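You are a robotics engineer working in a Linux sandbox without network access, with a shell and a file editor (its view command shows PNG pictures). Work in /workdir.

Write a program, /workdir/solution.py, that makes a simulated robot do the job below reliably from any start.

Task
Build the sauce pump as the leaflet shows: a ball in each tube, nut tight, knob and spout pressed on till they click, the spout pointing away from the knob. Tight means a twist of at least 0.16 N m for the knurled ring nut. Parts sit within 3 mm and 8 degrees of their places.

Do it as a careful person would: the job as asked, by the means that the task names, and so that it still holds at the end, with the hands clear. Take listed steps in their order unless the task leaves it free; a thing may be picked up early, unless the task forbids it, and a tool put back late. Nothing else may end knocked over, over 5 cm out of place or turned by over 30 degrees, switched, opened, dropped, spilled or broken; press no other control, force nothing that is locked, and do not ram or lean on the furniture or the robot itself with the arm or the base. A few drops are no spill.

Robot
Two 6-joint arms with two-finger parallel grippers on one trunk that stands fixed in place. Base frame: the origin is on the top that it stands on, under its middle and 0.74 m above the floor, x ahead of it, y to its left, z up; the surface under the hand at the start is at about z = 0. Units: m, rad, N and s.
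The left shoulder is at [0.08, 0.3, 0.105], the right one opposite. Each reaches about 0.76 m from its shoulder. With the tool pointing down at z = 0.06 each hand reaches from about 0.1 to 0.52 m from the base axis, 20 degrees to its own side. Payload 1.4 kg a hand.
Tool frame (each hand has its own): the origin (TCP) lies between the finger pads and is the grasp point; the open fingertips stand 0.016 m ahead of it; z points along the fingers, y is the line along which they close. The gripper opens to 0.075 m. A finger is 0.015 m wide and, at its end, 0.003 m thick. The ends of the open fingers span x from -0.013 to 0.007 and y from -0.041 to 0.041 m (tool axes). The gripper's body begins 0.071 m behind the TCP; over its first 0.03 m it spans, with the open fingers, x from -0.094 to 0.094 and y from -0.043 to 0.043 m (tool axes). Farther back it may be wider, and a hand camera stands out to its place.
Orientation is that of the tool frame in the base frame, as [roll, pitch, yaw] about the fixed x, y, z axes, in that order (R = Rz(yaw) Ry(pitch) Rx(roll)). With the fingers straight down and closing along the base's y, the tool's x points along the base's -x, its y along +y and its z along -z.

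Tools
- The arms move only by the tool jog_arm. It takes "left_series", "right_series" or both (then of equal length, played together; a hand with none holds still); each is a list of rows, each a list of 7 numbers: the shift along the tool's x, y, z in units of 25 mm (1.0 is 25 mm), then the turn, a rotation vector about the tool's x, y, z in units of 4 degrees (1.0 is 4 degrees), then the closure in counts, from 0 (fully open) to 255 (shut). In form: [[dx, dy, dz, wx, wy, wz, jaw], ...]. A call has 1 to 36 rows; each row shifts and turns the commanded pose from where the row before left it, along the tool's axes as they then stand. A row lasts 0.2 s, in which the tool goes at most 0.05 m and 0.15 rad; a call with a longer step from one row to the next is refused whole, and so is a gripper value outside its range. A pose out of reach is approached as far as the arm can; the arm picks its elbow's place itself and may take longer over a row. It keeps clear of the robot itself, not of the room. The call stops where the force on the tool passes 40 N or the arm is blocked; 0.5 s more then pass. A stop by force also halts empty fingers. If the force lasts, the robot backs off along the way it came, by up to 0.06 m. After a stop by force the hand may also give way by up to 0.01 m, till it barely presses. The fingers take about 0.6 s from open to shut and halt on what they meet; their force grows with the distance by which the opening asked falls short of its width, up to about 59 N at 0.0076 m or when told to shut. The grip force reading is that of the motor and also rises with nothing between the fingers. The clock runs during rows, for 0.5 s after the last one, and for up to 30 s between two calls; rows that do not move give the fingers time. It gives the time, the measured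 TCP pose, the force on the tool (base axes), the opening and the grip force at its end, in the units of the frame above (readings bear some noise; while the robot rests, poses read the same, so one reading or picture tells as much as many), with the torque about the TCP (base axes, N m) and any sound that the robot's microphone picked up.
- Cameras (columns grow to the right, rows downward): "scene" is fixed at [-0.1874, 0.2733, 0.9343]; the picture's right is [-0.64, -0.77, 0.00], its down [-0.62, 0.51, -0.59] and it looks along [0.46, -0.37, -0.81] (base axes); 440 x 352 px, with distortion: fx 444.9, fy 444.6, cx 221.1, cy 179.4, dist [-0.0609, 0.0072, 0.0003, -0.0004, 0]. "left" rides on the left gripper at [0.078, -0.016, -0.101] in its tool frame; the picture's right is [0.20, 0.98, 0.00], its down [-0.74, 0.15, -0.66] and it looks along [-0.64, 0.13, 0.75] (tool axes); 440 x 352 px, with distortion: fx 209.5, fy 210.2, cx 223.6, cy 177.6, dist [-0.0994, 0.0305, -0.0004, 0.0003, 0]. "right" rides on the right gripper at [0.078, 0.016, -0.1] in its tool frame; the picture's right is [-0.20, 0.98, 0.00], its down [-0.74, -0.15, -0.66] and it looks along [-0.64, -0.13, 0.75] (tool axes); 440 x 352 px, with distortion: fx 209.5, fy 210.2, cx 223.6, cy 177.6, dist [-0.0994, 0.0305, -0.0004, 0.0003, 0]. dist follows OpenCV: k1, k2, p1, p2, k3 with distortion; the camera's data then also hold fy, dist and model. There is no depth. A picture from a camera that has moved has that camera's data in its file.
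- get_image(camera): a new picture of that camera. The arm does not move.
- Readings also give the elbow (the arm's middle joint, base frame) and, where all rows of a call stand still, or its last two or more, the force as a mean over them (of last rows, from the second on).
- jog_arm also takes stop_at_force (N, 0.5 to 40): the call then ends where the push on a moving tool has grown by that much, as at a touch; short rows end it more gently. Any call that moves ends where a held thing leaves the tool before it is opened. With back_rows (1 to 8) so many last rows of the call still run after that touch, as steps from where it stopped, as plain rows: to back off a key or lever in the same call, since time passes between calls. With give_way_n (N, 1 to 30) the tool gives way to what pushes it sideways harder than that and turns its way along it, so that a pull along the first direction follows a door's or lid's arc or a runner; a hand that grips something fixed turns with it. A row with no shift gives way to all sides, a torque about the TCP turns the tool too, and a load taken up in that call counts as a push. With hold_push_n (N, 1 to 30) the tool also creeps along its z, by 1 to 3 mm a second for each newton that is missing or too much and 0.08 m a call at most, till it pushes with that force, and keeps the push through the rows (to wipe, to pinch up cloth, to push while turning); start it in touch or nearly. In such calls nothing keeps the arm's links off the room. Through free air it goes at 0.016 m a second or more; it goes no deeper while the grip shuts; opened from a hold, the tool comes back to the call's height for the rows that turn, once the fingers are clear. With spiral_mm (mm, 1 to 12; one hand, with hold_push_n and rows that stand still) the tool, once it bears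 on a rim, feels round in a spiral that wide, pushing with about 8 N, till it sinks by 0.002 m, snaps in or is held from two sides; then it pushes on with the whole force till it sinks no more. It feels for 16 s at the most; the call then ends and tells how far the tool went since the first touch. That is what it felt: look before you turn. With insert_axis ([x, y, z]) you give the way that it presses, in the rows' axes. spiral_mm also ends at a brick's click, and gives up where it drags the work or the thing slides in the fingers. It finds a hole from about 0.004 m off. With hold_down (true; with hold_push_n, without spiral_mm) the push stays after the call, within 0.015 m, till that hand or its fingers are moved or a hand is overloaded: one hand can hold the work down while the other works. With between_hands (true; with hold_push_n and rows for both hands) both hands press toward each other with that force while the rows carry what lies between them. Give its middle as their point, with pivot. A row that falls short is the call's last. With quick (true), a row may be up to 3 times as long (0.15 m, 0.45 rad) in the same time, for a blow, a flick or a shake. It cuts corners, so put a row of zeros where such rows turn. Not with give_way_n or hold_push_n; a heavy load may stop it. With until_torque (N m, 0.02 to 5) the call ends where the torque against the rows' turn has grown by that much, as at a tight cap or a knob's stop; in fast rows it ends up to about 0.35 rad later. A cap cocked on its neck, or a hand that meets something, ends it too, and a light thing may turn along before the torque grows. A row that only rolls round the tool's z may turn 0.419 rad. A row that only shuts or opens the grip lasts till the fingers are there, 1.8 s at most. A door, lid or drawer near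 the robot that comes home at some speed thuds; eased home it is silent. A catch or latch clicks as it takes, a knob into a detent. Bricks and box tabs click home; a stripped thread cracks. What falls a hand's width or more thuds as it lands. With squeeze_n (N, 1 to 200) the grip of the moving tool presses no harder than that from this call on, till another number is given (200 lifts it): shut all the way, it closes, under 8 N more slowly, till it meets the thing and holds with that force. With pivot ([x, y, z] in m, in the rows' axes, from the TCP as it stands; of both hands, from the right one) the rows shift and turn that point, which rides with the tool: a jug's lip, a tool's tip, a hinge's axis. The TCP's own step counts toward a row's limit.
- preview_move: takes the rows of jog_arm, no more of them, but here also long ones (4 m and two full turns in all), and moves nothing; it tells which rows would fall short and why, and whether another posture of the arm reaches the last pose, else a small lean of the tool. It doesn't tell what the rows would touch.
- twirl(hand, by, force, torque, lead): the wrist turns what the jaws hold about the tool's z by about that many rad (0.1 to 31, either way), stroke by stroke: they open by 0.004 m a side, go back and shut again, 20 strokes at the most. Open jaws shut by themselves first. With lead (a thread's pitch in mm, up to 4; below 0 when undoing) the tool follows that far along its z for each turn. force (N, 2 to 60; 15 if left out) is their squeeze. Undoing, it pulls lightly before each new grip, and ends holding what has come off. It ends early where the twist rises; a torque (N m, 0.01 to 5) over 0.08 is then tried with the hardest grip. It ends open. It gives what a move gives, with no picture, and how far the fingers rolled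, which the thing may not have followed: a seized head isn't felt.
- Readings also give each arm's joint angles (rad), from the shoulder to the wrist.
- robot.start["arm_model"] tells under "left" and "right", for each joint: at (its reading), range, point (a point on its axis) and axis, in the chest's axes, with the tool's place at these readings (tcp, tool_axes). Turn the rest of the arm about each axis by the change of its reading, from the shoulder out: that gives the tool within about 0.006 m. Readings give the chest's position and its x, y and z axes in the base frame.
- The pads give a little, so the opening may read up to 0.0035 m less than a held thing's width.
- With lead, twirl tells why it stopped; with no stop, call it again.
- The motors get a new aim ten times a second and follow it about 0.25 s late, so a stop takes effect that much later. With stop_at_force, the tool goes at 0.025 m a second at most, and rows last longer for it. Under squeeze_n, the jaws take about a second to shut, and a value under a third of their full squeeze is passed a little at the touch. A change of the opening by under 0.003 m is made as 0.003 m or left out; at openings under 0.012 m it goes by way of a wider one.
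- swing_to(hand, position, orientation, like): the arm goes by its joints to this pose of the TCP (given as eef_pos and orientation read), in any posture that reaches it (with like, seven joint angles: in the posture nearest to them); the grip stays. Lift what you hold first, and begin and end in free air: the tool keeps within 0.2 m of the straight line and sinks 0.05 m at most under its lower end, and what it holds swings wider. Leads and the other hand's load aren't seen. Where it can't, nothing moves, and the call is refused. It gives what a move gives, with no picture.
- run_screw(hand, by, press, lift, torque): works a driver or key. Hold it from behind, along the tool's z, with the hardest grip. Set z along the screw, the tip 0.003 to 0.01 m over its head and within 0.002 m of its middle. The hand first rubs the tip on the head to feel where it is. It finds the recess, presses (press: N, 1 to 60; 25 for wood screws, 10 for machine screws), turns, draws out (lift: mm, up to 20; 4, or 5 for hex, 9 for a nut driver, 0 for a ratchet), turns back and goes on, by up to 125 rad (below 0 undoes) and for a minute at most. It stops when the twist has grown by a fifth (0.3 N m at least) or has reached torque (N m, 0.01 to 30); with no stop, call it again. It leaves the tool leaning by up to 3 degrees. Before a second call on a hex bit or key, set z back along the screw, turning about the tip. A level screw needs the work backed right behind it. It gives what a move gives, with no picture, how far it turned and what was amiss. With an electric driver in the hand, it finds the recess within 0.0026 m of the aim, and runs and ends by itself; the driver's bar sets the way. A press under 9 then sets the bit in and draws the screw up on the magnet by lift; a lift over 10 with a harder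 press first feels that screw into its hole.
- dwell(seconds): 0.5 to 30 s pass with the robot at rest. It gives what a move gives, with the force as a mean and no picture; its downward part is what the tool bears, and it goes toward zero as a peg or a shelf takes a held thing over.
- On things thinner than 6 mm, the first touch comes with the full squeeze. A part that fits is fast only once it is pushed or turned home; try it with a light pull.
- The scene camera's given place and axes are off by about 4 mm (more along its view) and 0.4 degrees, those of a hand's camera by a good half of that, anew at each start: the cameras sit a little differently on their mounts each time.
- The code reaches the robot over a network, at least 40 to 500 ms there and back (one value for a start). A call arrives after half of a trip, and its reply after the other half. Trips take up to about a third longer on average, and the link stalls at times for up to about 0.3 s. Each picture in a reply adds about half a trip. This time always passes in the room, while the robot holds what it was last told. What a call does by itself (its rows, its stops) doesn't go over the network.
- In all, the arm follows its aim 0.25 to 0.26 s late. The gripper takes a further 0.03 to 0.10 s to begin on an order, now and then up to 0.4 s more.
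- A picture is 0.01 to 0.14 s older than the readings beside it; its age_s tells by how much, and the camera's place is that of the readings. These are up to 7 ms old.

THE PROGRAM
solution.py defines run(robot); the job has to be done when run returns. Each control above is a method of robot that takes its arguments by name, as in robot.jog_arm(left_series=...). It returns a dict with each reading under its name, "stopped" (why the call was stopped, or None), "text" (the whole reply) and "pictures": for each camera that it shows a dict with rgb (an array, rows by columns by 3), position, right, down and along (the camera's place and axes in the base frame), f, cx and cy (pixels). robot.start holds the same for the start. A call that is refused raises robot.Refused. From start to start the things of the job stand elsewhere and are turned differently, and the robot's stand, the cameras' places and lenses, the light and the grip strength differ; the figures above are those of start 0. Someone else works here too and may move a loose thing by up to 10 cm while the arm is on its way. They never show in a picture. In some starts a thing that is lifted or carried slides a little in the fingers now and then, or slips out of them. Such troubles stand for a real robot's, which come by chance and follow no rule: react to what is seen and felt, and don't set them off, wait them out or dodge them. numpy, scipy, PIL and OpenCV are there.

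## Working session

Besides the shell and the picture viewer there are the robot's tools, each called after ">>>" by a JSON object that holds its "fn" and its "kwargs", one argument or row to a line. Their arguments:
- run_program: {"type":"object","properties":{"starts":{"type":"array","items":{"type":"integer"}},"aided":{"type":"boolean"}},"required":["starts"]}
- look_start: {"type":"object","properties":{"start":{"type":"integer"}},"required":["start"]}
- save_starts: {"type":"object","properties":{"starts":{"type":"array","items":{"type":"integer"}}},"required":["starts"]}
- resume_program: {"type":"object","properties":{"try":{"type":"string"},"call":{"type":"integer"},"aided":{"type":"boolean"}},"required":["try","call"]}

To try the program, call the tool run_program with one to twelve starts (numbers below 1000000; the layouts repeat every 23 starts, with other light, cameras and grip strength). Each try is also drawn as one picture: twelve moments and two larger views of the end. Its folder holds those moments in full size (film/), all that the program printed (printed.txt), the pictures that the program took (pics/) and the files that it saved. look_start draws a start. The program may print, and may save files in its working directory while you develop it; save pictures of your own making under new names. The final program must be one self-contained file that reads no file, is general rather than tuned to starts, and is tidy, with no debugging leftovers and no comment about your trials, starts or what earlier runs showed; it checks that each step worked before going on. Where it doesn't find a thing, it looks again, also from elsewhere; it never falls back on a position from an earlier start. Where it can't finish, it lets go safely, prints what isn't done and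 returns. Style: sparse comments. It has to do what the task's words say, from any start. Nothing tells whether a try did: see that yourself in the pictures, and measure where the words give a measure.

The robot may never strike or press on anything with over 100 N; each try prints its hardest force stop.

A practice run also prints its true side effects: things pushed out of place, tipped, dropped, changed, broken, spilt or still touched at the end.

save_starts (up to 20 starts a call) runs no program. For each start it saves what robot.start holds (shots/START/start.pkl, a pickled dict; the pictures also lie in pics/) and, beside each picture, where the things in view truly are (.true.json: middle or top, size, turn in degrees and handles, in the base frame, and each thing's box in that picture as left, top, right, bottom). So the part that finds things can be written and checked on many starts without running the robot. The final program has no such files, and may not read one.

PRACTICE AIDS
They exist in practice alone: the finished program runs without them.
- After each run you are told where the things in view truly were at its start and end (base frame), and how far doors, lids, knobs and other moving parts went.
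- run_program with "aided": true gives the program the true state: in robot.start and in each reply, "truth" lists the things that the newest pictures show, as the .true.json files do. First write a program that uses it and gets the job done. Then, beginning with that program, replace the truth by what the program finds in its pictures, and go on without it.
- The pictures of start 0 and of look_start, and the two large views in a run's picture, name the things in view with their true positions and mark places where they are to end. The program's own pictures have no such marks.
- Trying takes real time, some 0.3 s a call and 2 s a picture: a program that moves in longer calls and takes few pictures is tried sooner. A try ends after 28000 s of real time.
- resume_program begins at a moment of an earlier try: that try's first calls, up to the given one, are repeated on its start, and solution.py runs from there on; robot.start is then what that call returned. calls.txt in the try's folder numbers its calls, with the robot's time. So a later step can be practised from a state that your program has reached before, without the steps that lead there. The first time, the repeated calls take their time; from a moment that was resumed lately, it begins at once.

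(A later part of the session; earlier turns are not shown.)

```bash
cd /workdir && cat src/80_find.py
```

```text
# ---------------------------------------------------------------- finding things

CELLS = grid(np.arange(-0.1, 0.95, 0.02), np.arange(-0.9, 0.9, 0.02), [0])
PROP = Shape([block((-215, -96, 0), (215, 110, 5)), block((-215, 50, 255), (215, 60, 265))], step=10)
FIXTURES = [(Shape([skin], step=8), np.eye(4)) for skin in (
    lathe([(60, 0), (60, 55)]), lathe([(46, 0), (46, 100)]), lathe([(34, 0), (34, 300)], -20),
    *(block((20, y - 104, 0), (100, y + 104, 14)) for y in (-300, 300)),
    *(lathe([(45, 0), (45, 120)], 60, y) for y in (-300, 300)))]


def tint(view, table, colour):
    """How well each pixel has the colour, judged against the table's."""
    if colour == "steel":
        return view.matte / np.float32(255)
    if colour == "mirror":
        halos = cv2.dilate(view.glints, cv2.getStructuringElement(cv2.MORPH_ELLIPSE, (7, 7)))
        return np.clip((halos - 0.15) / 0.25, view.matte / np.float32(255), 1)
    red, light, blue = np.moveaxis(chroma(cv2.GaussianBlur(view.rgb, (0, 0), 0.8)) - table, -1, 0)

    def near(r, b):
        return np.exp(-((red - r) ** 2 + (blue - b) ** 2) / 0.009)

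    if colour == "red":
        return np.clip((red - 0.5) / 0.3, 0, 1)
    return near(*TAN) if colour == "tan" else near(0.11, 0.15) * np.clip((light + 0.2) / 0.3, 0, 1)


class Clues:
    """The edges and colours of a view that no known thing explains."""

    def __init__(self, view, kind, things, table):
        self.view, self.kind = view, kind
        taken, back = np.uint8(~view.free), inv(view.T)
        known = [(t.kind.shape, t.where()) for t in things if t.kind is not BOARD or kind is CROCK]
        for shape, T in view.others + FIXTURES + known + [(PROP, t.T) for t in things if t.kind is LEAFLET]:
            view.cover(taken, put(back @ T, shape.P), 3)
        rims = np.zeros_like(taken)
        for T in (t.T for t in things if t.kind is BOARD):
            uv = view.project(put(T, BOARD.shape.P[view.visible_edges(BOARD.shape, T, [])]))
            for spot in np.round(uv[view.sees(uv)]).astype(int).tolist():
                cv2.circle(rims, spot, 2, 1, -1)
        self.open = np.float32(taken == 0)
        self.tint = np.float32(tint(view, table, kind.colour) * self.open)
        self.field = np.float32(view.edge_field(kind.shape.layer) * (self.open * (rims == 0))[..., None])

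    def spots(self, heights):
        """Points at some of these heights that lie on the edges of coloured patches."""
        weights = (size(self.field) ** 2 * cv2.dilate(self.tint, np.ones((3, 3))) ** 2).ravel().astype(float) + 1e-12
        heights = heights[:int(5 * weights.sum()) + 1]
        pixel = RANDOM.choice(len(weights), len(heights), p=weights / weights.sum())
        rays = self.view.rays(np.c_[pixel % self.open.shape[1], pixel // self.open.shape[1]])
        far = (heights - self.view.T[2, 3]) / rays[:, 2]
        return (self.view.T[:3, 3] + rays * far[:, None])[(far > 0) & (far < 0.45 + 4 * self.kind.shape.radius)]

    def vote(self, P):
        uv = self.view.project(P)
        return pick(cv2.dilate(self.tint, np.ones((3, 3))) - 0.4 * self.open, uv)[:, 0] * self.view.sees(uv)

    def worth(self, T):
        """How much the view can tell of the kind at the poses T."""
        middle = put(inv(self.view.T) @ T, self.kind.shape.middle)
        inside = (abs(self.view.lens(middle) - [220, 125]) < [220, 125] + 200 * self.kind.shape.radius / size(middle)[:, None])
        return inside.all(1) * np.minimum((0.27 + 2 * self.kind.shape.radius) / size(middle), 1.15) ** 2

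    def rate(self, T, blur, points=48):
        """Over the samples of each pose: the share that shows, and the sums of edge and of colour found."""
        kind, M = self.kind, inv(self.view.T) @ T
        directions, index = np.unique(((inv(M)[:, :3, 3] - kind.shape.middle) @ DIRECTIONS.T).argmax(1), return_inverse=True)
        samples = np.array([kind.aspect(d)[:, :points] for d in directions])[index]
        edge, ahead, face, halo = np.moveaxis(self.view.lens(put(np.float32(M)[:, None], samples)), 1, 0)
        along = size(ahead - edge)
        along /= along.sum(1, keepdims=True) + 1e-9
        field = cv2.GaussianBlur(self.field, (0, 0), blur) * max(blur, 1.3)
        found = np.clip(-(pick(field, edge) * doubled(unit(ahead - edge))).sum(2), -0.5, 1)
        shown = pick(self.open, edge)[..., 0] * along
        smooth = cv2.GaussianBlur(self.tint - 0.5 * self.open, (0, 0), blur / 2)
        colour = (pick(smooth, face) - 0.6 * (pick(smooth, halo) + 0.5 * pick(self.open, halo))).mean((1, 2))
        return shown.sum(1), (found * along).sum(1), colour


def merit(clues, T, blur, points=48):
    total, weight = np.zeros(len(T)), np.full(len(T), 0.5)
    for clue in clues:
        worth = clue.worth(T)
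        i = np.flatnonzero(worth > 0.15)
        if len(i):
            shown, edge, colour = clue.rate(T[i], blur, points)
            total[i] += worth[i] * (edge - 0.25 * shown + 0.9 * colour)
            weight[i] += worth[i] * shown
    return total / np.sqrt(weight * (weight + 2))


def distinct(T, rest, score, keep, each):
    """The best poses, with at most so many of them in any one place and rest."""
    order = np.argsort(-score)[:200 * keep // each]
    cell = np.round(T[order, :2, 3] / 0.03) @ [1, 1000] + rest[order] / 10
    rank = np.tril(cell[:, None] == cell).sum(1)
    return order[rank <= each][:keep]


class Scout(Room):
    """Looks for the things."""

    def __init__(self, robot):
        super().__init__(robot)
        self.views, self.table, self.rim = [], {}, None

    def on_table(self, P):
        far = np.min([size(P[..., :2] - [0.06, 0.3 * arm.side]) for arm in self.arms], 0)
        inside = (P[..., :2] @ self.rim[:, :2].T + self.rim[:, 2]).max(-1) < -0.01
        for leaflet in self.all_of(LEAFLET):
            inside &= (self.before_wall(P) > 0.175) | (abs((P - leaflet.T[:3, 3]) @ leaflet.T[:3, 0]) > 0.24)
        return inside & (far > 0.08) & (size(P[..., :2]) > 0.068) & (P[..., 0] > 0.02) & (self.before_wall(P) > 0.08)

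    def note_table(self):
        """Learns the table's colour in each camera, and from that how far the table goes."""
        middle = (abs(CELLS[:, :2] - [0.3, 0]) < [0.2, 0.45]).all(1)
        seen = [(v, v.sees(v.project(CELLS)) & (size(CELLS - v.T[:3, 3]) < 0.9), chroma(pick(v.rgb, v.project(CELLS))))
                for v in self.views]
        for arm in {v.arm for v in self.views}:
            self.table[arm] = np.median(np.vstack([c[ok & middle] for v, ok, c in seen if v.arm is arm]), 0)
        votes = sum(ok * np.where(size((c - self.table[v.arm])[:, ::2]) < 0.07, 1, -1) for v, ok, c in seen)
        top = cv2.morphologyEx(np.uint8(votes > 0).reshape(len(np.unique(CELLS[:, 0])), -1), cv2.MORPH_OPEN, np.ones((3, 3)))
        self.rim = ConvexHull(CELLS[(top.ravel() > 0) | middle, :2]).equations

    def part_from_ground(self, views):
        for board in self.all_of(BOARD):
            for view in views:
                view.part_from_ground(self.table[view.arm], board.T)

    def hunt(self, kind, views, skip, near, shun, count, finest):
        """The likeliest poses of a kind in the views, best first, each with its merit."""
        known = [t for t in self.things if t is not skip and not t.missed_in]
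        clues = [Clues(view, kind, known, self.table[view.arm]) for view in views]
        boards = [t.T for t in known if t.kind is BOARD]
        taken = cKDTree(np.vstack([TRUNK[:1, :2]] + [put(t.where(), t.kind.points)[:, :2] for t in known if t.kind is not BOARD]))
        odds = np.array([0.5] + [0.5 / (len(kind.rests) - 1)] * (len(kind.rests) - 1) if len(kind.rests) > 1 else [1])

        def grounded(T, lift):
            middle = put(T, kind.shape.middle)
            inside = sum(([0.12, 0.065] - abs(put(inv(B), middle)[:, :2])).min(1) for B in boards) - (not boards)
            lift = np.clip(lift, 0.01 * (inside > kind.shape.radius), 0.016 * (inside > -0.015) * (kind.shape.radius < 0.07))
            T[:, 2, 3] += lift - put(T, kind.corners)[..., 2].min(1) * (kind is not LEAFLET) - T[:, 2, 3] * (kind is LEAFLET)
            return T, lift

        def allowed(T):
            middle = put(T, kind.shape.middle)
            for crock in (t.T for t in known if t.kind is CROCK):
                middle[(abs(put(inv(crock), middle)[:, :2]) < [0.072, 0.047]).all(1)] = 0
            for board in boards * (kind is BALL):
                middle[(size(put(inv(board), middle)[:, None, :2] * 1000 - PEGS[:, :2]) < PEGS[:, 2] + 4).any(1)] = 0
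            for spout in (t.T for t in known if t.kind is SPOUT and kind is BALL):
                middle[size((middle - put(spout, SPOUT_TIP))[:, :2]) < 0.018] = 0  # the dark tip looks like a ball
            for place in shun:
                middle[size((middle - place)[:, :2]) < 0.012] = 0
            apart = 0.016 if kind is BALL and near is None else 0.0055 * kind.lathed  # and so do shadows
            good = self.on_table(middle) & (taken.query(middle[:, :2], distance_upper_bound=0.02)[0] > apart)
            return good & (near is None or size(middle[:, :2] - near[0][:2]) < near[1])

        rest = RANDOM.choice(len(odds), count, p=odds)
        T = about(2, RANDOM.uniform(0, 2 * np.pi, count)) @ kind.rests[rest]
        T = nudge(T, RANDOM.normal(size=(count, 6)) * kind.wobble[rest, None] * [0, 0, 0, 1, 1, 0])
        T[:, 2, 3] = -put(T, kind.corners)[..., 2].min(1)
        P = put(T, RANDOM.choice(kind.shape.P, (count, 1)))[:, 0]
        spots = np.vstack([clue.spots(P[:, 2] + 0.01 * RANDOM.integers(2, size=count) * bool(boards)) for clue in clues])
        spots = spots[self.on_table(spots) & (near is None or size(spots[:, :2] - near[0][:2]) < near[1] + kind.shape.radius)]
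        votes = np.maximum(sum(clue.vote(spots) for clue in clues), 0) ** 2 if len(spots) else np.zeros(1)
        if not votes.any():
            return []
        spots, order = RANDOM.choice(spots, count, p=votes / votes.sum()), np.argsort(P[:, 2])
        i = order[np.searchsorted(P[order, 2], spots[:, 2] - RANDOM.uniform(0, 0.01, count)).clip(0, count - 1)]
        i = np.where(RANDOM.random(count) < 0.3, np.arange(count), i)
        (T, lift), rest = grounded(shift(*(spots - P[i])[:, :2].T) @ T[i], RANDOM.choice([0, 0.01], count)), rest[i]
        coarsest = float(np.clip(kind.shape.radius * 70, 1.3, 7))
        for stage, keep in enumerate((150, 80, 50, 30, 20, 5)):
            blur = coarsest * (finest / coarsest) ** (stage / 5)
            score = merit(clues, T, blur, 24 if stage == 0 else 48) - 10 * ~allowed(T)
            best = distinct(T, rest, score, keep, max(keep // 8, 1))
            if keep == 5:
                return [(score[i], T[i], kind.wobble[rest[i]]) for i in best]
            i = np.r_[best, RANDOM.choice(best, 1000)]
            step = RANDOM.normal(size=(len(i), 6)) * blur * 0.0016 * RANDOM.uniform(0.3, 1, (len(i), 1))
            step[:len(best)] = 0
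            step[:, 3:] /= kind.shape.radius * 0.7
            step[:, 3:5] *= kind.wobble[rest[i], None] > 0
            centre = shift(*kind.shape.middle)
            (T, lift), rest = grounded(nudge(T[i] @ centre, step) @ inv(centre), lift[i] + step[:, 2]), rest[i]

    def confirm(self, kind, T, wobble, views, skip=None, spread=0.0):
        """Fits a pose that the hunt gave. Returns the share of the outline found, its length, and the fitted pose."""
        others = [(t.kind.shape, t.where()) for t in self.things if t is not skip and not t.missed_in]
        hull = put(T, kind.hull)
        views = sorted(views, key=lambda v: -v.sees(v.project(hull)).mean() / size(hull.mean(0) - v.T[:3, 3]) ** 2)[:5]
        turn = 0.003 / kind.shape.radius
        spans = np.r_[[0.003 + spread / 4] * 3, [turn * (wobble > 0) + 0.001 + spread] * 2, turn + spread]
        own = doubt(T, spans, hull.mean(0))
        camera = [doubt(T, np.repeat([0.0007, 0.002], 3), v.T[:3, 3]) for v in views]
        S = np.kron(np.ones((len(views),) * 2), own) + block_diag(*camera)
        x, _, _, support, length, _ = fit([(v, kind.shape, T, others) for v in views], S)
        return support @ length / (length.sum() + 1e-9), length.sum(), nudge(T, length @ x / (length.sum() + 1e-9))

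    def best_guess(self, kind, views, skip=None, near=None, shun=(), spread=0.0, count=8000):
        """Merit, share of the outline found, pose and wobble of the best find. Things mostly stand upright."""
        finds = [(0.0, 0.0, None, 0.0)]
        for score, T, wobble in self.hunt(kind, views, skip, near, shun, count, 3 if spread else 1.2)[:2 + len(kind.rests)]:
            support, length, fitted = self.confirm(kind, T, wobble, views, skip, spread)
            if score > 0.02 and length > 30:
                finds.append((score, support, T if spread else fitted, wobble))
        return max(finds, key=lambda find: find[0] + find[1] + 0.08 * (find[2] is not None and lean(kind.head_up(find[2])) < 0.12))

    def rest(self, thing, T, across):
        """Takes a thing to lie on the table or the board, at about T."""
        kind = thing.kind
        if size(T[:3, 3] - thing.T[:3, 3]) > 0.01:
            thing.blind_spots = []
        T, turn = kind.head_up(T), 0.0 if kind.lathed else across / kind.shape.radius
        if lean(T) < 0.12:
            raised = kind is not BOARD and (T[2, 3] > 0.005 or self.ground(T[:3, 3], -0.004) > 0)
            T = shift(T[0, 3], T[1, 3], 0.01 * raised) @ about(2, yaw(T))
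            spans = resting(across, turn) if kind.shape.radius > 0.035 else [across, across, 0.001, 0.01, 0.01, 0]
            self.reset(thing, T, spans)
        else:
            self.reset(thing, T, np.repeat([across, across / kind.shape.radius], 3), put(T, kind.shape.middle))
            self.weigh_down(thing)

    def lose(self, thing):
        """Takes a thing off the table in mind, to be hunted for near where it was."""
        self.reset(thing, shift(*thing.T[:2, 3], -1), resting(0))
        thing.missed_in = self.views[-1]

    def look(self, arm, focus=None):
        """Takes a picture and measures all that shows in it. Tells whether the thing in focus is there."""
        view = self.photograph(arm)
        self.part_from_ground([view])
        if arm.held is not None:
            self.loosen([arm.held], [0.0003, 0.0001, 0.0003, 0.005, 0.01, 0.005], np.zeros(3))
        apart = [t for t in self.things if t is focus or t.hand is not None]
        seen = self.observe(view, [t for t in self.things if t not in apart])
        for thing in apart:
            seen.update(self.observe(view, [thing]))
        if focus is not None and focus.hand is None and focus not in self.built:
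            turn = 0.08 * (not focus.kind.lathed)
            spans = resting(0.005, turn) if lean(focus.T) < 0.12 else np.repeat([0.004, 0.08], 3)
            if self.refit(view, [focus], spans, put(focus.T, focus.kind.shape.middle)):
                seen[focus] = True
        for board in self.all_of(BOARD):
            share, length = self.share(view, [board])
            if share < BOARD.least and length > 300 and self.refit(view, [board], resting(0.004, 0.04)):
                seen[board] = True
        verdicts = {t: there for t, there in seen.items() if t.hand is None and t.kind is not LEAFLET and t not in self.built}
        share, length = self.share(view, self.pump())
        if length > 200 and any(t in seen for t in self.built):
            verdicts[self.built[0]] = share > 0.22
        for thing, there in verdicts.items():
            if there:
                thing.missed_in = None
            else:
                thing.miss(view)
        self.views = self.views[-39:] + [view]
        return seen.get(focus)

    def pump(self):
        """The crock and all that rides in it."""
        return [thing for thing in self.built if thing.hand is None]

    def coverage(self, view, cameras, cells):
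        """How well cameras like that of the view, at these poses, show the cells."""
        Q, eye = put(inv(cameras), cells), cameras[..., None, :3, 3]
        good = view.sees(view.lens(Q)) * np.minimum(0.27 / np.maximum(Q[..., 2], 0.01), 1) ** 2
        for crock in self.all_of(CROCK):
            for z in (0.03, 0.07, CROCK_TOP):
                P = put(inv(crock.T), cells + (eye - cells) * z / eye[..., 2:])
                good = good * ((abs(P[..., :2]) > [0.08, 0.055]).any(-1) | (cells[:, 2] > 0.1))
        return good * np.minimum(unit(eye - cells)[..., 2] / 0.75, 1) ** 2

    def look_at(self, cells, need, near=0.24, far=0.4, arms=None, focus=None):
        """Moves to where the cells show best, as weighted by their need, and looks."""
        options = []
        for arm in arms or [a for a in self.arms if a.usable]:
            q, cameras = self.outlooks(arm, cells[RANDOM.choice(len(cells), 300, p=need / need.sum())], near, far, 8000)
            high = np.flatnonzero(arm.frames(q)[3][:, 2, 3] > TALLEST + 0.04)[:300]
            gain = self.coverage(arm.first_view, cameras[high], cells) @ need
            gain *= 1 if arm.held is None else 0.01 / max(arm.held.kind.shape.radius, 0.02)
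            gain *= (1 if arm.parked else 1.3) / (1 + 0.4 * size((q[high] - arm.q) * SWEEP))
            order = np.argsort(-gain)
            i = self.first_clear(arm, q[high[order]], 0.02, TALLEST)
            if i is not None:
                options.append((gain[order[i]], arm, q[high[order[i]]]))
        if not options:
            raise Trouble("no camera gets a view")
        _, arm, q = max(options, key=lambda option: option[0])
        self.park(self.other(arm))
        self.travel(arm, q)
        return self.look(arm, focus)

    def look_over(self, thing, T):
        """Looks from a new side at the place of a thing at T."""
        corners, radius = put(T, thing.kind.corners), thing.kind.shape.radius
        return self.look_at(corners, np.ones(len(corners)), 0.2 + radius, 0.3 + radius, focus=thing)

    def explore(self, views, near=None, arms=None):
        """Looks at what the views have shown least of."""
        cells = CELLS[self.on_table(CELLS) & (self.before_wall(CELLS) > 0.15)]
        reach = np.min([size(cells[:, :2] - [0.06, 0.3 * a.side]) for a in arms or self.arms], 0)
        need = np.where((reach < 0.58) & (abs(cells[:, 1] + 0.12) < 0.54) & (cells[:, 0] > 0.07), 1, 0.05)
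        if near is not None:
            need = np.exp(-(size(cells[:, :2] - near[0][:2]) / near[1]) ** 2)
        for view in views:
            need = need * (1 - 0.6 * self.coverage(view, view.T, cells))
        most = np.argsort(-need)[:600]
        self.look_at(cells[most], need[most] + 1e-9, arms=arms)

    def locate(self, thing, since, near=None, tries=12):
        """Finds a loose thing in the views from the given one on, with more of them till it is sure."""
        kind, eyed = thing.kind, []
        for attempt in range(tries):
            views = self.views[self.views.index(since) if since in self.views else 0:]
            shun = [P for P in eyed if attempt < 7 and (size(np.array(eyed) - P) < 0.008).sum() > 1]
            score, support, T, _ = self.best_guess(kind, views, thing, near, shun, count=5000 if kind.lathed else 10000)
            sureness = score + support - kind.least
            looks = sum(T is not None and size(put(T, kind.shape.middle) - P) < 0.008 for P in eyed)
            if support > kind.least + 0.03 and sureness > (0.42, 0.33, 0.25)[min(looks, 2)] * (1.3 if kind is BALL else 1):
                self.rest(thing, T, 0.003)
                thing.missed_in = None
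                if kind in (LID, BOARD):
                    self.turn_about(thing, views)
                return
            with contextlib.suppress(Trouble):
                if sureness > 0.1 and looks < 3 and attempt % 4 < 3:
                    eyed.append(put(T, kind.shape.middle))
                    self.look_over(thing, T)
                else:
                    self.explore(views, near)
            if near is not None and attempt > 2:
                near = near[0], near[1] * 1.3
        raise Trouble(f"the {kind.name} is not to be found")

    def reconsider(self, thing):
        """Tells whether the newest view shows a round thing in another rest than it was thought to be in, and takes that."""
        kind, views = thing.kind, self.views[-1:]
        if not kind.lathed or len(kind.rests) == 1 or (lean(thing.T) < 0.12 and self.share(views[0], [thing])[0] > 0.45):
            return False
        _, support, T, _ = self.best_guess(kind, views, thing, (put(thing.T, kind.shape.middle), 0.015), count=3000)
        other = T is not None and abs(lean(kind.head_up(T)) - lean(thing.T)) > 0.35
        if other and support > max(self.confirm(kind, thing.T, lean(thing.T), views, thing)[0], 0.35) + 0.1 * (lean(kind.head_up(T)) > 0.12):
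            self.rest(thing, T, 0.003)
            return True
        return False

    def landmark(self, kind, views):
        """Finds a large thing in a single view, for which the arm need not be calibrated."""
        def amount(view):
            below = view.rays(grid(np.arange(2, ROWS, 5), np.arange(2, 440, 5))[:, ::-1])[:, 2] < -0.3
            return Clues(view, kind, self.things, self.table[view.arm]).tint[2::5, 2::5].ravel() @ below

        finds = [self.best_guess(kind, [view], spread=0.04, count=5000) for view in sorted(views, key=amount)[-7:]]
        finds = [(score * support ** 2, T) for score, support, T, _ in finds if score > 0.1 and support > 0.45]
        if finds:
            weights, T = (np.array(part) for part in zip(*finds))
            apart = size(T[:, None, :2, 3] - T[:, :2, 3]) + 0.2 * abs(np.sin(yaw(T)[:, None] - yaw(T)))
            self.add(kind, T[(np.exp(-(apart / 0.05) ** 2) @ weights).argmax()], resting(0.025, 0.08))
        return bool(finds)

    def agreement(self, thing, T, views):
        """How many pixels of the outline the views would confirm if the thing lay at T, less those they would not."""
        shape, others = thing.kind.shape, [(t.kind.shape, t.where()) for t in self.things if t is not thing]
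        return sum(view.confirms(shape, T, view.visible_edges(shape, T, others)) @ [1, -0.2] for view in views)

    def presence(self, view, thing, spans):
        """The share of a thing's outline that is found, less that of the outlines of the pump that it ought to hide."""
        shape, rest = thing.kind.shape, [(t.kind.shape, t.T) for t in self.pump() if t is not thing]
        T = nudge(thing.T, fit([(view, shape, thing.T, rest)], doubt(thing.T, spans))[0][0])
        own = view.visible_edges(shape, T, rest)
        (found, length), behind = view.confirms(shape, T, own), np.array([2.0, 10.0])
        if length < 40:
            return 0.0
        outline = cKDTree(view.project(put(T, shape.P[own])))
        for other in rest:
            i = view.visible_edges(*other, [each for each in rest if each is not other])
            P = put(other[1], other[0].P[i])
            behind += view.confirms(*other, i[view.hidden(P, [(shape, T)]) & (outline.query(view.project(P))[0] > 2)])
        return found / length - behind[0] / behind[1]

    def turn_about(self, thing, views):
        """Settles which way round a nearly symmetric thing lies. Tells whether it had to be turned."""
        turned = thing.T @ about(2, np.pi)
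        wrong = self.agreement(thing, turned, views) > self.agreement(thing, thing.T, views)
        if wrong:
            thing.T = turned
        return wrong

    def look_round(self, arm):
        for heading, tilt in ((0, 0.8), (0.6, 0.8), (1.1, 0.6)):
            q = self.stance(arm, heading, tilt)
            if self.first_clear(arm, q[None], 0.02, TALLEST) is not None:
                with contextlib.suppress(Trouble):
                    self.travel(arm, q)
                    self.views.append(self.photograph(arm))
                    if arm.first_view is None:
                        arm.first_view, arm.usable = self.views[-1], True
                        self.sight_fingers(arm.first_view)
        self.note_table()

    def survey(self):
        left, right = self.arms
        for arm in self.arms:
            self.park(arm)
        self.things, self.views = [], []
        self.unlearn()
        self.look_round(left)
        self.landmark(LEAFLET, self.views)
        self.park(left)
        self.look_round(right)
        for arm, count in ((right, 8), (left, 4)):
            for _ in range(count * arm.usable):
                with contextlib.suppress(Trouble):
                    self.explore(self.views, arms=[arm])
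        self.note_table()
        self.chart()

    def chart(self):
        for kind in (BOARD, LEAFLET):
            if not self.all_of(kind) and not self.landmark(kind, self.views):
                raise Trouble(f"the {kind.name} is not to be found")
        self.calibrate(self.views)
        self.part_from_ground(self.views)
        for kind in (CROCK, KNOB, LID):
            score, support, T, _ = self.best_guess(kind, self.views)
            if score > 0.3 and support > kind.least:
                self.rest(self.add(kind, T, resting(0)), T, 0.003)
        for _ in range(2):
            self.calibrate(self.views)
            if not any([self.turn_about(t, self.views) for t in self.things if t.kind in (BOARD, LID)]):
                break
        self.note_table()
        self.part_from_ground(self.views)
        self.things = self.things[:2]
        for kind in (CROCK, KNOB, LID, BODY, PLUNGER, NUT, COLLAR, COLLAR, SPOUT, SPRING, BALL, BALL):
            self.locate(self.add(kind, shift(z=-1), resting(0)), None)
            if kind in (LID, NUT):
                self.review(self.views)
        crock = self.all_of(CROCK)[0]
        with contextlib.suppress(Trouble):
            self.look_over(crock, crock.T)
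```

```bash
cd /workdir && sed -n 1,330p src/85_hands.py
```

```text
# ---------------------------------------------------------------- handling things

TIPS = np.array([[0.006, 0, 0.016], [-0.009, 0, 0.016], [-0.02, 0, 0]])
FLANKS = np.array([[-0.096, 0, -0.054], [0.097, 0, -0.09]])  # the ends of the fingers' webs, and the camera
HOVER, HOOK = 0.05, 0.012
HOPS = np.array([(0, 0), (0, 0), (2.2, 0), (-2.2, 0), (0, 2), (0, -2), (4.2, 0), (-4.2, 0)]) / 1000
WIGGLES = [(0.0015, 0, 0, 2), (0.0025, 0, 0.1, 3), (0.001, 0.07, 0, 4), (0.003, 0.1, 0.1, 4)]  # radius, tilt, twist, push
TIGHT = 0.42  # N m at the wrist; well over what is asked, since the reading is rough


class Seat:
    """Where a part is to go: poses in the frame of a base thing, each with a cost.

    It comes down from `clear` above them and meets a close fit at `entry`, round the top of `guide` if there is one.
    """

    def __init__(self, base, T, entry, clear=None, cost=0.0, guide=None, tolerance=0.0008):
        self.tolerance, self.aside = tolerance, np.zeros(2)
        self.base, self.T, self.entry, self.clear, self.guide = base, T, entry, clear or entry, guide
        self.cost = cost + np.zeros(len(T))

    def poses(self):
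        return self.T if self.base is None else self.base.T @ self.T


class Grasps:
    """Ways to grip a kind: the tool's poses in its frame, the holds and the costs."""

    def __init__(self, T, holds, cost):
        self.T, self.holds, self.cost = T, holds, cost
        self.widths, self.weak = np.array([hold.width for hold in holds]), np.array([hold.weak for hold in holds], bool)

    @classmethod
    def lying(cls, kind, T, ground):
        """The grasps of a thing at T; ground gives the height of what is under given points."""
        rows = []
        for hold in kind.holds:
            frame = T @ hold.frame
            level = np.arctan2(-frame[2, 1], -frame[2, 0]) if abs(frame[2, 2]) < 0.97 and not hold.flat else 0.0
            a = grid(level + all_round(2 if hold.flat else 24), np.radians(np.arange(-150, 151, 5 if hold.flat else 7.5)))
            G = about(2, a[:, 0]) @ about(1, np.pi + a[:, 1]) @ shift(hold.aside)
            W = frame @ G
            down = np.maximum(-W[:, 2, 2], 0.1)
            tips = put(W, np.vstack([TIPS + [0, y * (hold.width / 2 + 0.003), 0] for y in (-1, 1)]))
            depth = np.maximum((ground(tips).max(1) + 0.001 - put(W, TIPS)[..., 2].min(1)) / down, hold.deepest)
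            depth = np.maximum(depth, (-hold.below - put(G, TIPS)[..., 2].min(1)) / np.maximum(-G[:, 2, 2], 0.3))
            swing = (np.cross(put(T, kind.shape.middle) - frame[:3, 3], UP) * W[:, :3, 1]).sum(1)
            cost = hold.cost + 1.5 * (1 - down) + 4 * abs(W[:, 2, 1]) + 150 * kind.mass * abs(swing) + (depth / 0.012) ** 4
            flanks = put(W @ shift(z=-depth), FLANKS)[..., 2].min(1) - 0.045 * abs(W[:, 2, 1])
            good = (down > 0.45) & (abs(W[:, 2, 1]) < 0.55) & (depth < 0.0135) & (flanks > 0.004)
            rows.append(((hold.frame @ G @ shift(z=-depth))[good], np.full(good.sum(), hold), cost[good]))
        return cls(*(np.concatenate(part) for part in zip(*rows)))


def levelness(arm, T):
    """How far the camera falls short of looking down at these poses of the tool. A level view tells little of depth."""
    return np.maximum(T[..., 2, :3] @ arm.mount[:3, 2] + 0.4, 0)


def strain(arm, poses, least=0.05):
    """A cost for the arm's taking all of these poses of the tool, and its joint readings at them."""
    q = np.array([arm.solve(T, exact=False) for T in poses])
    room, fold = leeway(q).min(0), (q[0, ..., 4] - np.pi / 2) ** 2
    cost = 0.06 / np.maximum(room, 0.01) + 0.5 * (fold + fold ** 2) + 0.4 * q[0, ..., 1].clip(0) ** 2
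    cost = cost + 3 * levelness(arm, poses[0])
    for mishap in arm.mishaps:
        cost = cost + 1.5 * np.exp(-(size(q[1] - mishap) / 0.5) ** 2)
    return np.where(room > least, cost, np.inf), q


def over(T, height):
    return shift(z=height) @ T


def settled(kind, T):
    """How things lie that were let go on the table at the poses T: a leaning collar falls flat."""
    if kind is COLLAR and lean(T).max() < 0.9:
        return pose(put(T, kind.shape.middle) * [1, 1, 0])
    return T


class Planner(Scout):
    """Chooses the arm, the grasp and the place."""

    def pick_costs(self, arm, thing, T, grasps, check=True):
        """The cost of each grasp of the thing if it lay at T, and the opening that it leaves room for."""
        W = T[..., None, :, :] @ grasps.T
        cost, q = strain(arm, [W, W @ shift(z=-HOVER), over(W, 0.03)])
        cost, opening = cost + grasps.cost, np.zeros(cost.shape)
        if check:
            clearance, best = self.obstacles(arm, {thing: T}, parked=True), np.full(len(cost), np.inf)
            for spare, risk in ((0.02, 0), (0.012, 0.7), (0.007, 2)):
                i = np.flatnonzero(np.isfinite(cost) & (best > 0.3 + risk))
                if len(i):
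                    exact, wide = arm.solve(W[i]), grasps.widths[i] + spare
                    room = np.minimum(clearance(exact, wide, tips=0.008), clearance((exact + q[1, i]) / 2, wide, tips=0.008))
                    tight = np.where(room > -0.001, 0.01 / np.maximum(room + 0.002, 0.001) - 0.85 + risk, np.inf)
                    opening[i], best[i] = np.where(tight < best[i], wide, opening[i]), np.minimum(best[i], tight)
            cost = cost + best
        return cost, opening

    def seat_costs(self, arm, thing, seat, grasps, least=0.06):
        """The cost of each pose of a seat with each grasp, and a function that adds to it for want of room."""
        W = seat.poses()[:, None] @ grasps.T
        cost, q = strain(arm, [W, over(W, seat.clear + 0.012)], least)
        cost = cost + seat.cost[:, None] + 1.5 * (1 + W[..., 2, 2]) + np.where(grasps.weak & (seat.base is not None), np.inf, 0)
        cost = cost + 15 * levelness(arm, W) * (seat.guide is not None)
        clearance = self.obstacles(arm, {thing: None}, parked=True)

        def checked(m, g):
            room = clearance(arm.solve(over(W[m, g], 0.003)), grasps.widths[g] + 0.008, tips=0.008)
            room = np.minimum(room, clearance(q[1, m, g], grasps.widths[g]))
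            return np.where(room > 0, cost[m, g] + 0.002 / np.maximum(room, 0.001), np.inf)

        return cost, checked

    def best_place(self, arm, thing, seat, grasps, extra, least=0.06):
        """The cheapest pair of a seat's pose and a grasp that leaves the hand clear: cost and both indices."""
        cost, checked = self.seat_costs(arm, thing, seat, grasps, least)
        total, best = cost + extra, (np.inf, 0, 0)
        order = np.argsort(total.ravel())[:min(np.isfinite(total).sum(), 1500)]
        for first in range(0, len(order), 60):
            m, g = np.unravel_index(order[first:first + 60], total.shape)
            if total[m[0], g[0]] > best[0] - 0.1:
                break
            value = checked(m, g) + extra[g]
            best = min(best, (value.min(), m[value.argmin()], g[value.argmin()]))
        return best

    def rests_for(self, thing):
        """The ways to set a thing down: standing, as it lay, or between the two."""
        kind, T = thing.kind, thing.T if thing.hand is None else thing.lay
        if not kind.lathed:
            T = kind.rests[(kind.rests[:, 2, :3] @ T[2, :3]).argmax()]
        rests = [T] if kind is SPOUT else [np.eye(4)] + [T] * bool(T[2, 2] < 0.6)
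        rests += [rest for rest in kind.rests[1:] if kind.lathed and lean(rest) < lean(T) - 0.6]
        return [shift(*-put(T, kind.shape.middle)[:2], -put(T, kind.corners)[:, 2].min()) @ T for T in rests]

    def spare_places(self, thing, T):
        """Free places on the table for a thing in the rest T."""
        spots = RANDOM.uniform([0.16, -0.55, 0], [0.64, 0.45, 0], (1500, 3))
        M = pose(spots) @ about(2, RANDOM.uniform(0, 2 * np.pi, len(spots))) @ T
        taken = cKDTree(np.vstack([put(t.where(), t.kind.points)[:, :2] for t in self.things if t is not thing]
                                  + [circle(0.1, 0, x, y)[:, :2] for x, y in ((0, 0), (0.06, 0.3), (0.06, -0.3))]))
        P = put(M, thing.kind.corners)
        room = taken.query(P[..., :2], distance_upper_bound=0.07)[0].clip(0, 0.07).min(1)
        room = np.minimum(room, taken.query(spots[:, :2])[0] - 0.7 * size(P - spots[:, None])[..., :2].min(1))
        good = np.flatnonzero((room > 0.02) & self.on_table(P).all(1) & (self.before_wall(spots) > 0.22))[:150]
        return Seat(None, M[good], 0, 0.02, 0.03 / room[good], tolerance=0.002)

    def seating(self, arm, thing, seat, grasps):
        """For each grasp, about the least that it costs to take the thing into its seat."""
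        cost, checked = self.seat_costs(arm, thing, seat, grasps)
        least = np.full(len(grasps.T), np.inf)
        for m in np.argsort(cost, 0)[:8]:
            g = np.flatnonzero(cost[m, np.arange(len(m))] < least - 0.5)
            if len(g):
                least[g] = np.minimum(least[g], checked(m[g], g))
        return least

    def plan(self, thing, seat, bearable):
        """The next leg of the way into the seat: arm, grasp, hold, opening, seat and the index of its pose."""
        best, T = self.best_leg(thing, seat, bearable), thing.T
        if thing.hand is None and thing.kind.flips and lean(T) > 1.2:
            thing.T = thing.kind.flipped(T)
            other = self.best_leg(thing, seat, bearable)
            best, thing.T = (other, thing.T) if other[0] < best[0] else (best, T)
        if not np.isfinite(best[0]):
            thing.missed_in = self.views[-1] if thing.hand is None else None
            raise Trouble(f"no hand can take the {thing.kind.name} to its place")
        return best[1:]

    def best_leg(self, thing, seat, bearable):
        """A plan with its cost. A change of grip on the table is weighed only where the direct way is not bearable."""
        arms = [arm for arm in self.arms if arm.usable]
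        if thing.hand is None:
            grasps, least = Grasps.lying(thing.kind, thing.T, self.ground), 0.06
            if not len(grasps.T):
                self.lose(thing)
                raise Trouble(f"the {thing.kind.name} cannot lie as it seems to")
            picks = {arm: self.pick_costs(arm, thing, thing.T, grasps) for arm in arms}
        else:
            grasps, least = Grasps(inv(thing.T)[None], [thing.hold], 0), 0.015
            picks = {thing.hand: (np.zeros(1), np.zeros(1))}

        def leg(to):
            places = [(*self.best_place(arm, thing, to, grasps, cost, least), arm) for arm, (cost, _) in picks.items()]
            cost, m, g, arm = min(places, key=lambda place: place[0])
            return cost, arm, grasps.T[g], grasps.holds[g], picks[arm][1][g], to, m

        options = [leg(seat)]
        for rest in self.rests_for(thing) if options[0][0] > bearable else []:
            spare = self.spare_places(thing, rest)
            again = Grasps.lying(thing.kind, settled(thing.kind, rest), lambda P: 0 * P[..., 2])
            ends, own, tried = {arm: self.seating(arm, thing, seat, again) for arm in arms}, spare.cost + 0.5, set()

            def onward(T, check):
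                costs = [self.pick_costs(arm, thing, settled(thing.kind, T), again, check)[0] + end for arm, end in ends.items()]
                return np.min(costs, (0, -1), initial=40)

            spare.cost = own + onward(spare.T, False)
            for _ in range(6):
                option = leg(spare)
                if option[-1] in tried or not np.isfinite(option[0]):
                    break
                tried.add(option[-1])
                spare.cost[option[-1]] = own[option[-1]] + onward(spare.T[option[-1]], True) - 0.5
            options.append(leg(spare))
        return min(options, key=lambda option: option[0])

    def best_way(self, thing, W, cost, opening):
        """The best of the ways W for a hand to come to a thing and move it: its cost, the arm and its index."""
        best = np.inf, None, None
        for arm in (each for each in self.arms if each.usable):
            with_it, without = (self.obstacles(arm, moved, parked=True) for moved in ({}, {thing: None}))
            effort, q = strain(arm, [W, W @ shift(z=-0.025)])
            total = np.where((abs(np.diff(q[0], axis=1)) < 0.5).all((1, 2)), effort.mean(1) + cost, np.inf)
            i = np.argsort(total)[:min(np.isfinite(total).sum(), 400)]
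            if len(i):
                near = np.minimum(*(with_it(arm.solve(T), opening) for T in (W[i, 0], W[i, 0] @ shift(z=-0.025))))
                for k, room in list(zip(i[near > 0.002], near[near > 0.002]))[:60]:
                    room = min(room, without(arm.solve(W[k]), opening).min())
                    if room > 0.002 and total[k] + 0.008 / room < best[0]:
                        best = total[k] + 0.008 / room, arm, k
        return best

    def round_grip(self, thing, stand, angle):
        """The best arm, hold and tool's poses in the frame stand, to grip an upright thing and turn it by this angle."""
        options = []
        for hold in thing.kind.turning:
            a = grid(all_round(2 if hold.flat else 48), np.radians(np.arange(-60, 61, 6)),
                     np.radians(np.arange(-24, 25, 8) if hold.flat else [0]))
            leans = about(0, a[:, 2]) @ about(2, a[:, 0]) @ about(1, np.pi + a[:, 1])
            G = hold.frame @ leans @ shift(hold.aside, 0, -hold.deepest)
            pads = np.vstack([(FINGER_BALLS[:, :3] + [0, hold.width / 2, 0]) * [1, y, 1] for y in (-1, 1)])
            free = (cKDTree(thing.kind.points).query(put(G, pads))[0] - np.tile(FINGER_BALLS[:, 3], 2)).min(1) > -0.0008
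            G = about(2, np.linspace(0, angle, int(abs(angle) / 0.13) + 1)) @ G[free, None]
            cost, arm, k = self.best_way(thing, stand @ G, abs(a[free]) @ [0, 3, 5] + hold.cost, hold.width + 0.02)
            options += [(cost, arm, hold, G[k])] if arm else []
        return min(options, key=lambda option: option[0], default=(0, None, None, None))[1:]

    def round_push(self, thing, stand, angle):
        """The best arm and tool's poses in the frame stand, to swing the spout's pipe round with the shut fingers."""
        a = grid(all_round(12), np.radians([15, 30, 45]), all_round(12), [0, 0.6])
        turns = np.linspace(-0.5 * np.sign(angle), angle - 0.25 * np.sign(angle), int(abs(angle) / 0.08) + 5)
        tips = pose(put(about(2, turns), np.array([0.05, 0, 0.056])))
        leans = about(2, a[:, :1] + a[:, 3:] * turns) @ (about(1, np.pi + a[:, 1]) @ about(2, a[:, 2]))[:, None]
        G = tips @ leans @ shift(z=-0.016)
        _, arm, k = self.best_way(thing, stand @ G, 3 * a[:, 1], 0.0)
        return arm, G[k]

    def lid_cost(self, lid, T):
        """How hard the lid would be to grip if it lay at T."""
        grasps = Grasps.lying(lid.kind, T, self.ground)
        cost = min(self.pick_costs(arm, lid, T, grasps)[0].min(initial=10) for arm in self.arms if arm.usable)
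        return cost + 20 * max(size(abs(T[:2, 3]) - [0.06, 0.3]) - 0.55, 0)

    def way_to_drag(self, lid):
        """The best arm and tool's poses, just above the lid, to hook the shut fingertips into a hole and drag it."""
        a = grid(LID_HOLES, [-0.3, 0.3], [-0.3, -0.15, 0, 0.15, 0.3], np.radians(np.arange(27, 58, 5)), all_round(12))
        holes = put(lid.T, a[:, :1] * [1, 0, 0]) - [0.003, 0, 0]
        headings = about(2, np.arctan2(holes[:, 1] - a[:, 1], holes[:, 0] - 0.06) + a[:, 2])
        leans = headings @ about(1, np.pi - a[:, 3]) @ about(2, a[:, 4])
        lowest = put(leans, TIPS)[np.arange(len(a)), put(leans, TIPS)[..., 2].argmin(1)]
        starts = pose(holes - lowest + HOOK * UP) @ leans
        taken = cKDTree(np.vstack([put(t.T, t.kind.points)[:, :2] for t in self.things if t is not lid]))
        crock, options = self.all_of(CROCK)[0].T[:3, 3], []
        for move in np.vstack([circle(far, 0)[::2] for far in (0.04, 0.07, 0.1)]):
            steps = pose(np.linspace(0, 1, 15)[:, None] * move)
            end = steps[-1] @ lid.T
            if move[0] < 0 and taken.query(put(steps[7::7] @ lid.T, lid.kind.hull)[..., :2])[0].min() > 0.015:
                options.append((self.lid_cost(lid, end) - 15 * min(abs(end[1, 3] - crock[1]), 0.2), move, steps))
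        for _, move, steps in sorted(options, key=lambda option: option[0]):
            W = steps @ starts[:, None]
            _, arm, k = self.best_way(lid, W, 2 * a[:, 3] - 20 * (holes - lid.T[:3, 3]) @ unit(move), 0.0)
            if arm:
                return arm, W[k]
        raise Trouble("the lid is out of reach")


class Hands(Planner):
    """Picks things up and puts them into their seats."""

    def __init__(self, robot):
        super().__init__(robot)
        self.intent = None  # the arm and the posture that the latest move to some work was meant for

    def sight(self, arm, thing):
        """Makes sure that a thing is where it is thought to be, give or take a little."""
        there, view, turns = self.look(arm, thing), self.views[-1], thing.kind is not BALL
        if thing.hand is not None:
            spans = [0.004, 0, 0.004, 0.03 * turns, 0.15 * turns, 0.05 * turns]
            there = self.refit(view, [thing], spans, thing.contact, 0.13, 0.011) or there
            return there is False and turns and self.find_swung(view, thing) or there
        return thing in self.built and self.follow_pump() or there

    def find_swung(self, view, thing):
        """Finds a held thing again that has swung far round between the pads."""
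        before, pads = thing.T, shift(*thing.contact)
        for angle in (0.3, -0.3, 0.55, -0.55, 0.8, -0.8, 1.05, -1.05):
            thing.T = pads @ about(1, angle) @ inv(pads) @ before
            if self.refit(view, [thing], [0.005, 0, 0.005, 0.1, 0.15, 0.1], thing.contact, 0.2, 0.015):
                return True
        thing.T = before
        return False

    def follow_pump(self):
        """Tells whether the newest view shows that the crock has been pushed, and keeps up with it."""
        pushed = self.refit(self.views[-1], self.pump(), [0.007, 0.007, 0, 0, 0, 0.12], margin=0.05)
        if pushed:
            self.built[0].missed_in = None
        return pushed

    def unsettle(self):
        """Allows for the crock having been pushed a little, with all that is in it."""
        self.loosen(self.pump(), [0.001, 0.001, 0, 0, 0, 0.015])
        for thing in self.pump()[1:]:
            self.loosen([thing], [0.0004, 0.0004, 0.0002, 0.004, 0.004, 0.006 * (not thing.kind.lathed)])
            self.plumb(thing)
        for thing in self.pump()[2:]:
            for x in LID_HOLES if thing.kind is LID else [0]:
                self.tie(thing, put(thing.T, np.array([x, 0, 0])), self.built[1])

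    def plumb(self, thing, play=0.003):
        """Makes use of a thing standing upright."""
        self.update(self.slopes(thing)[3:5], np.eye(2) / play ** 2, np.cross(thing.T[:3, 2], UP)[:2] / play ** 2)

    def tie(self, thing, P, body, play=0.0012):
        """Makes use of the point P of a thing being on the axis of one of the body's tubes."""
        x, _, z = put(inv(body.T), P)
```

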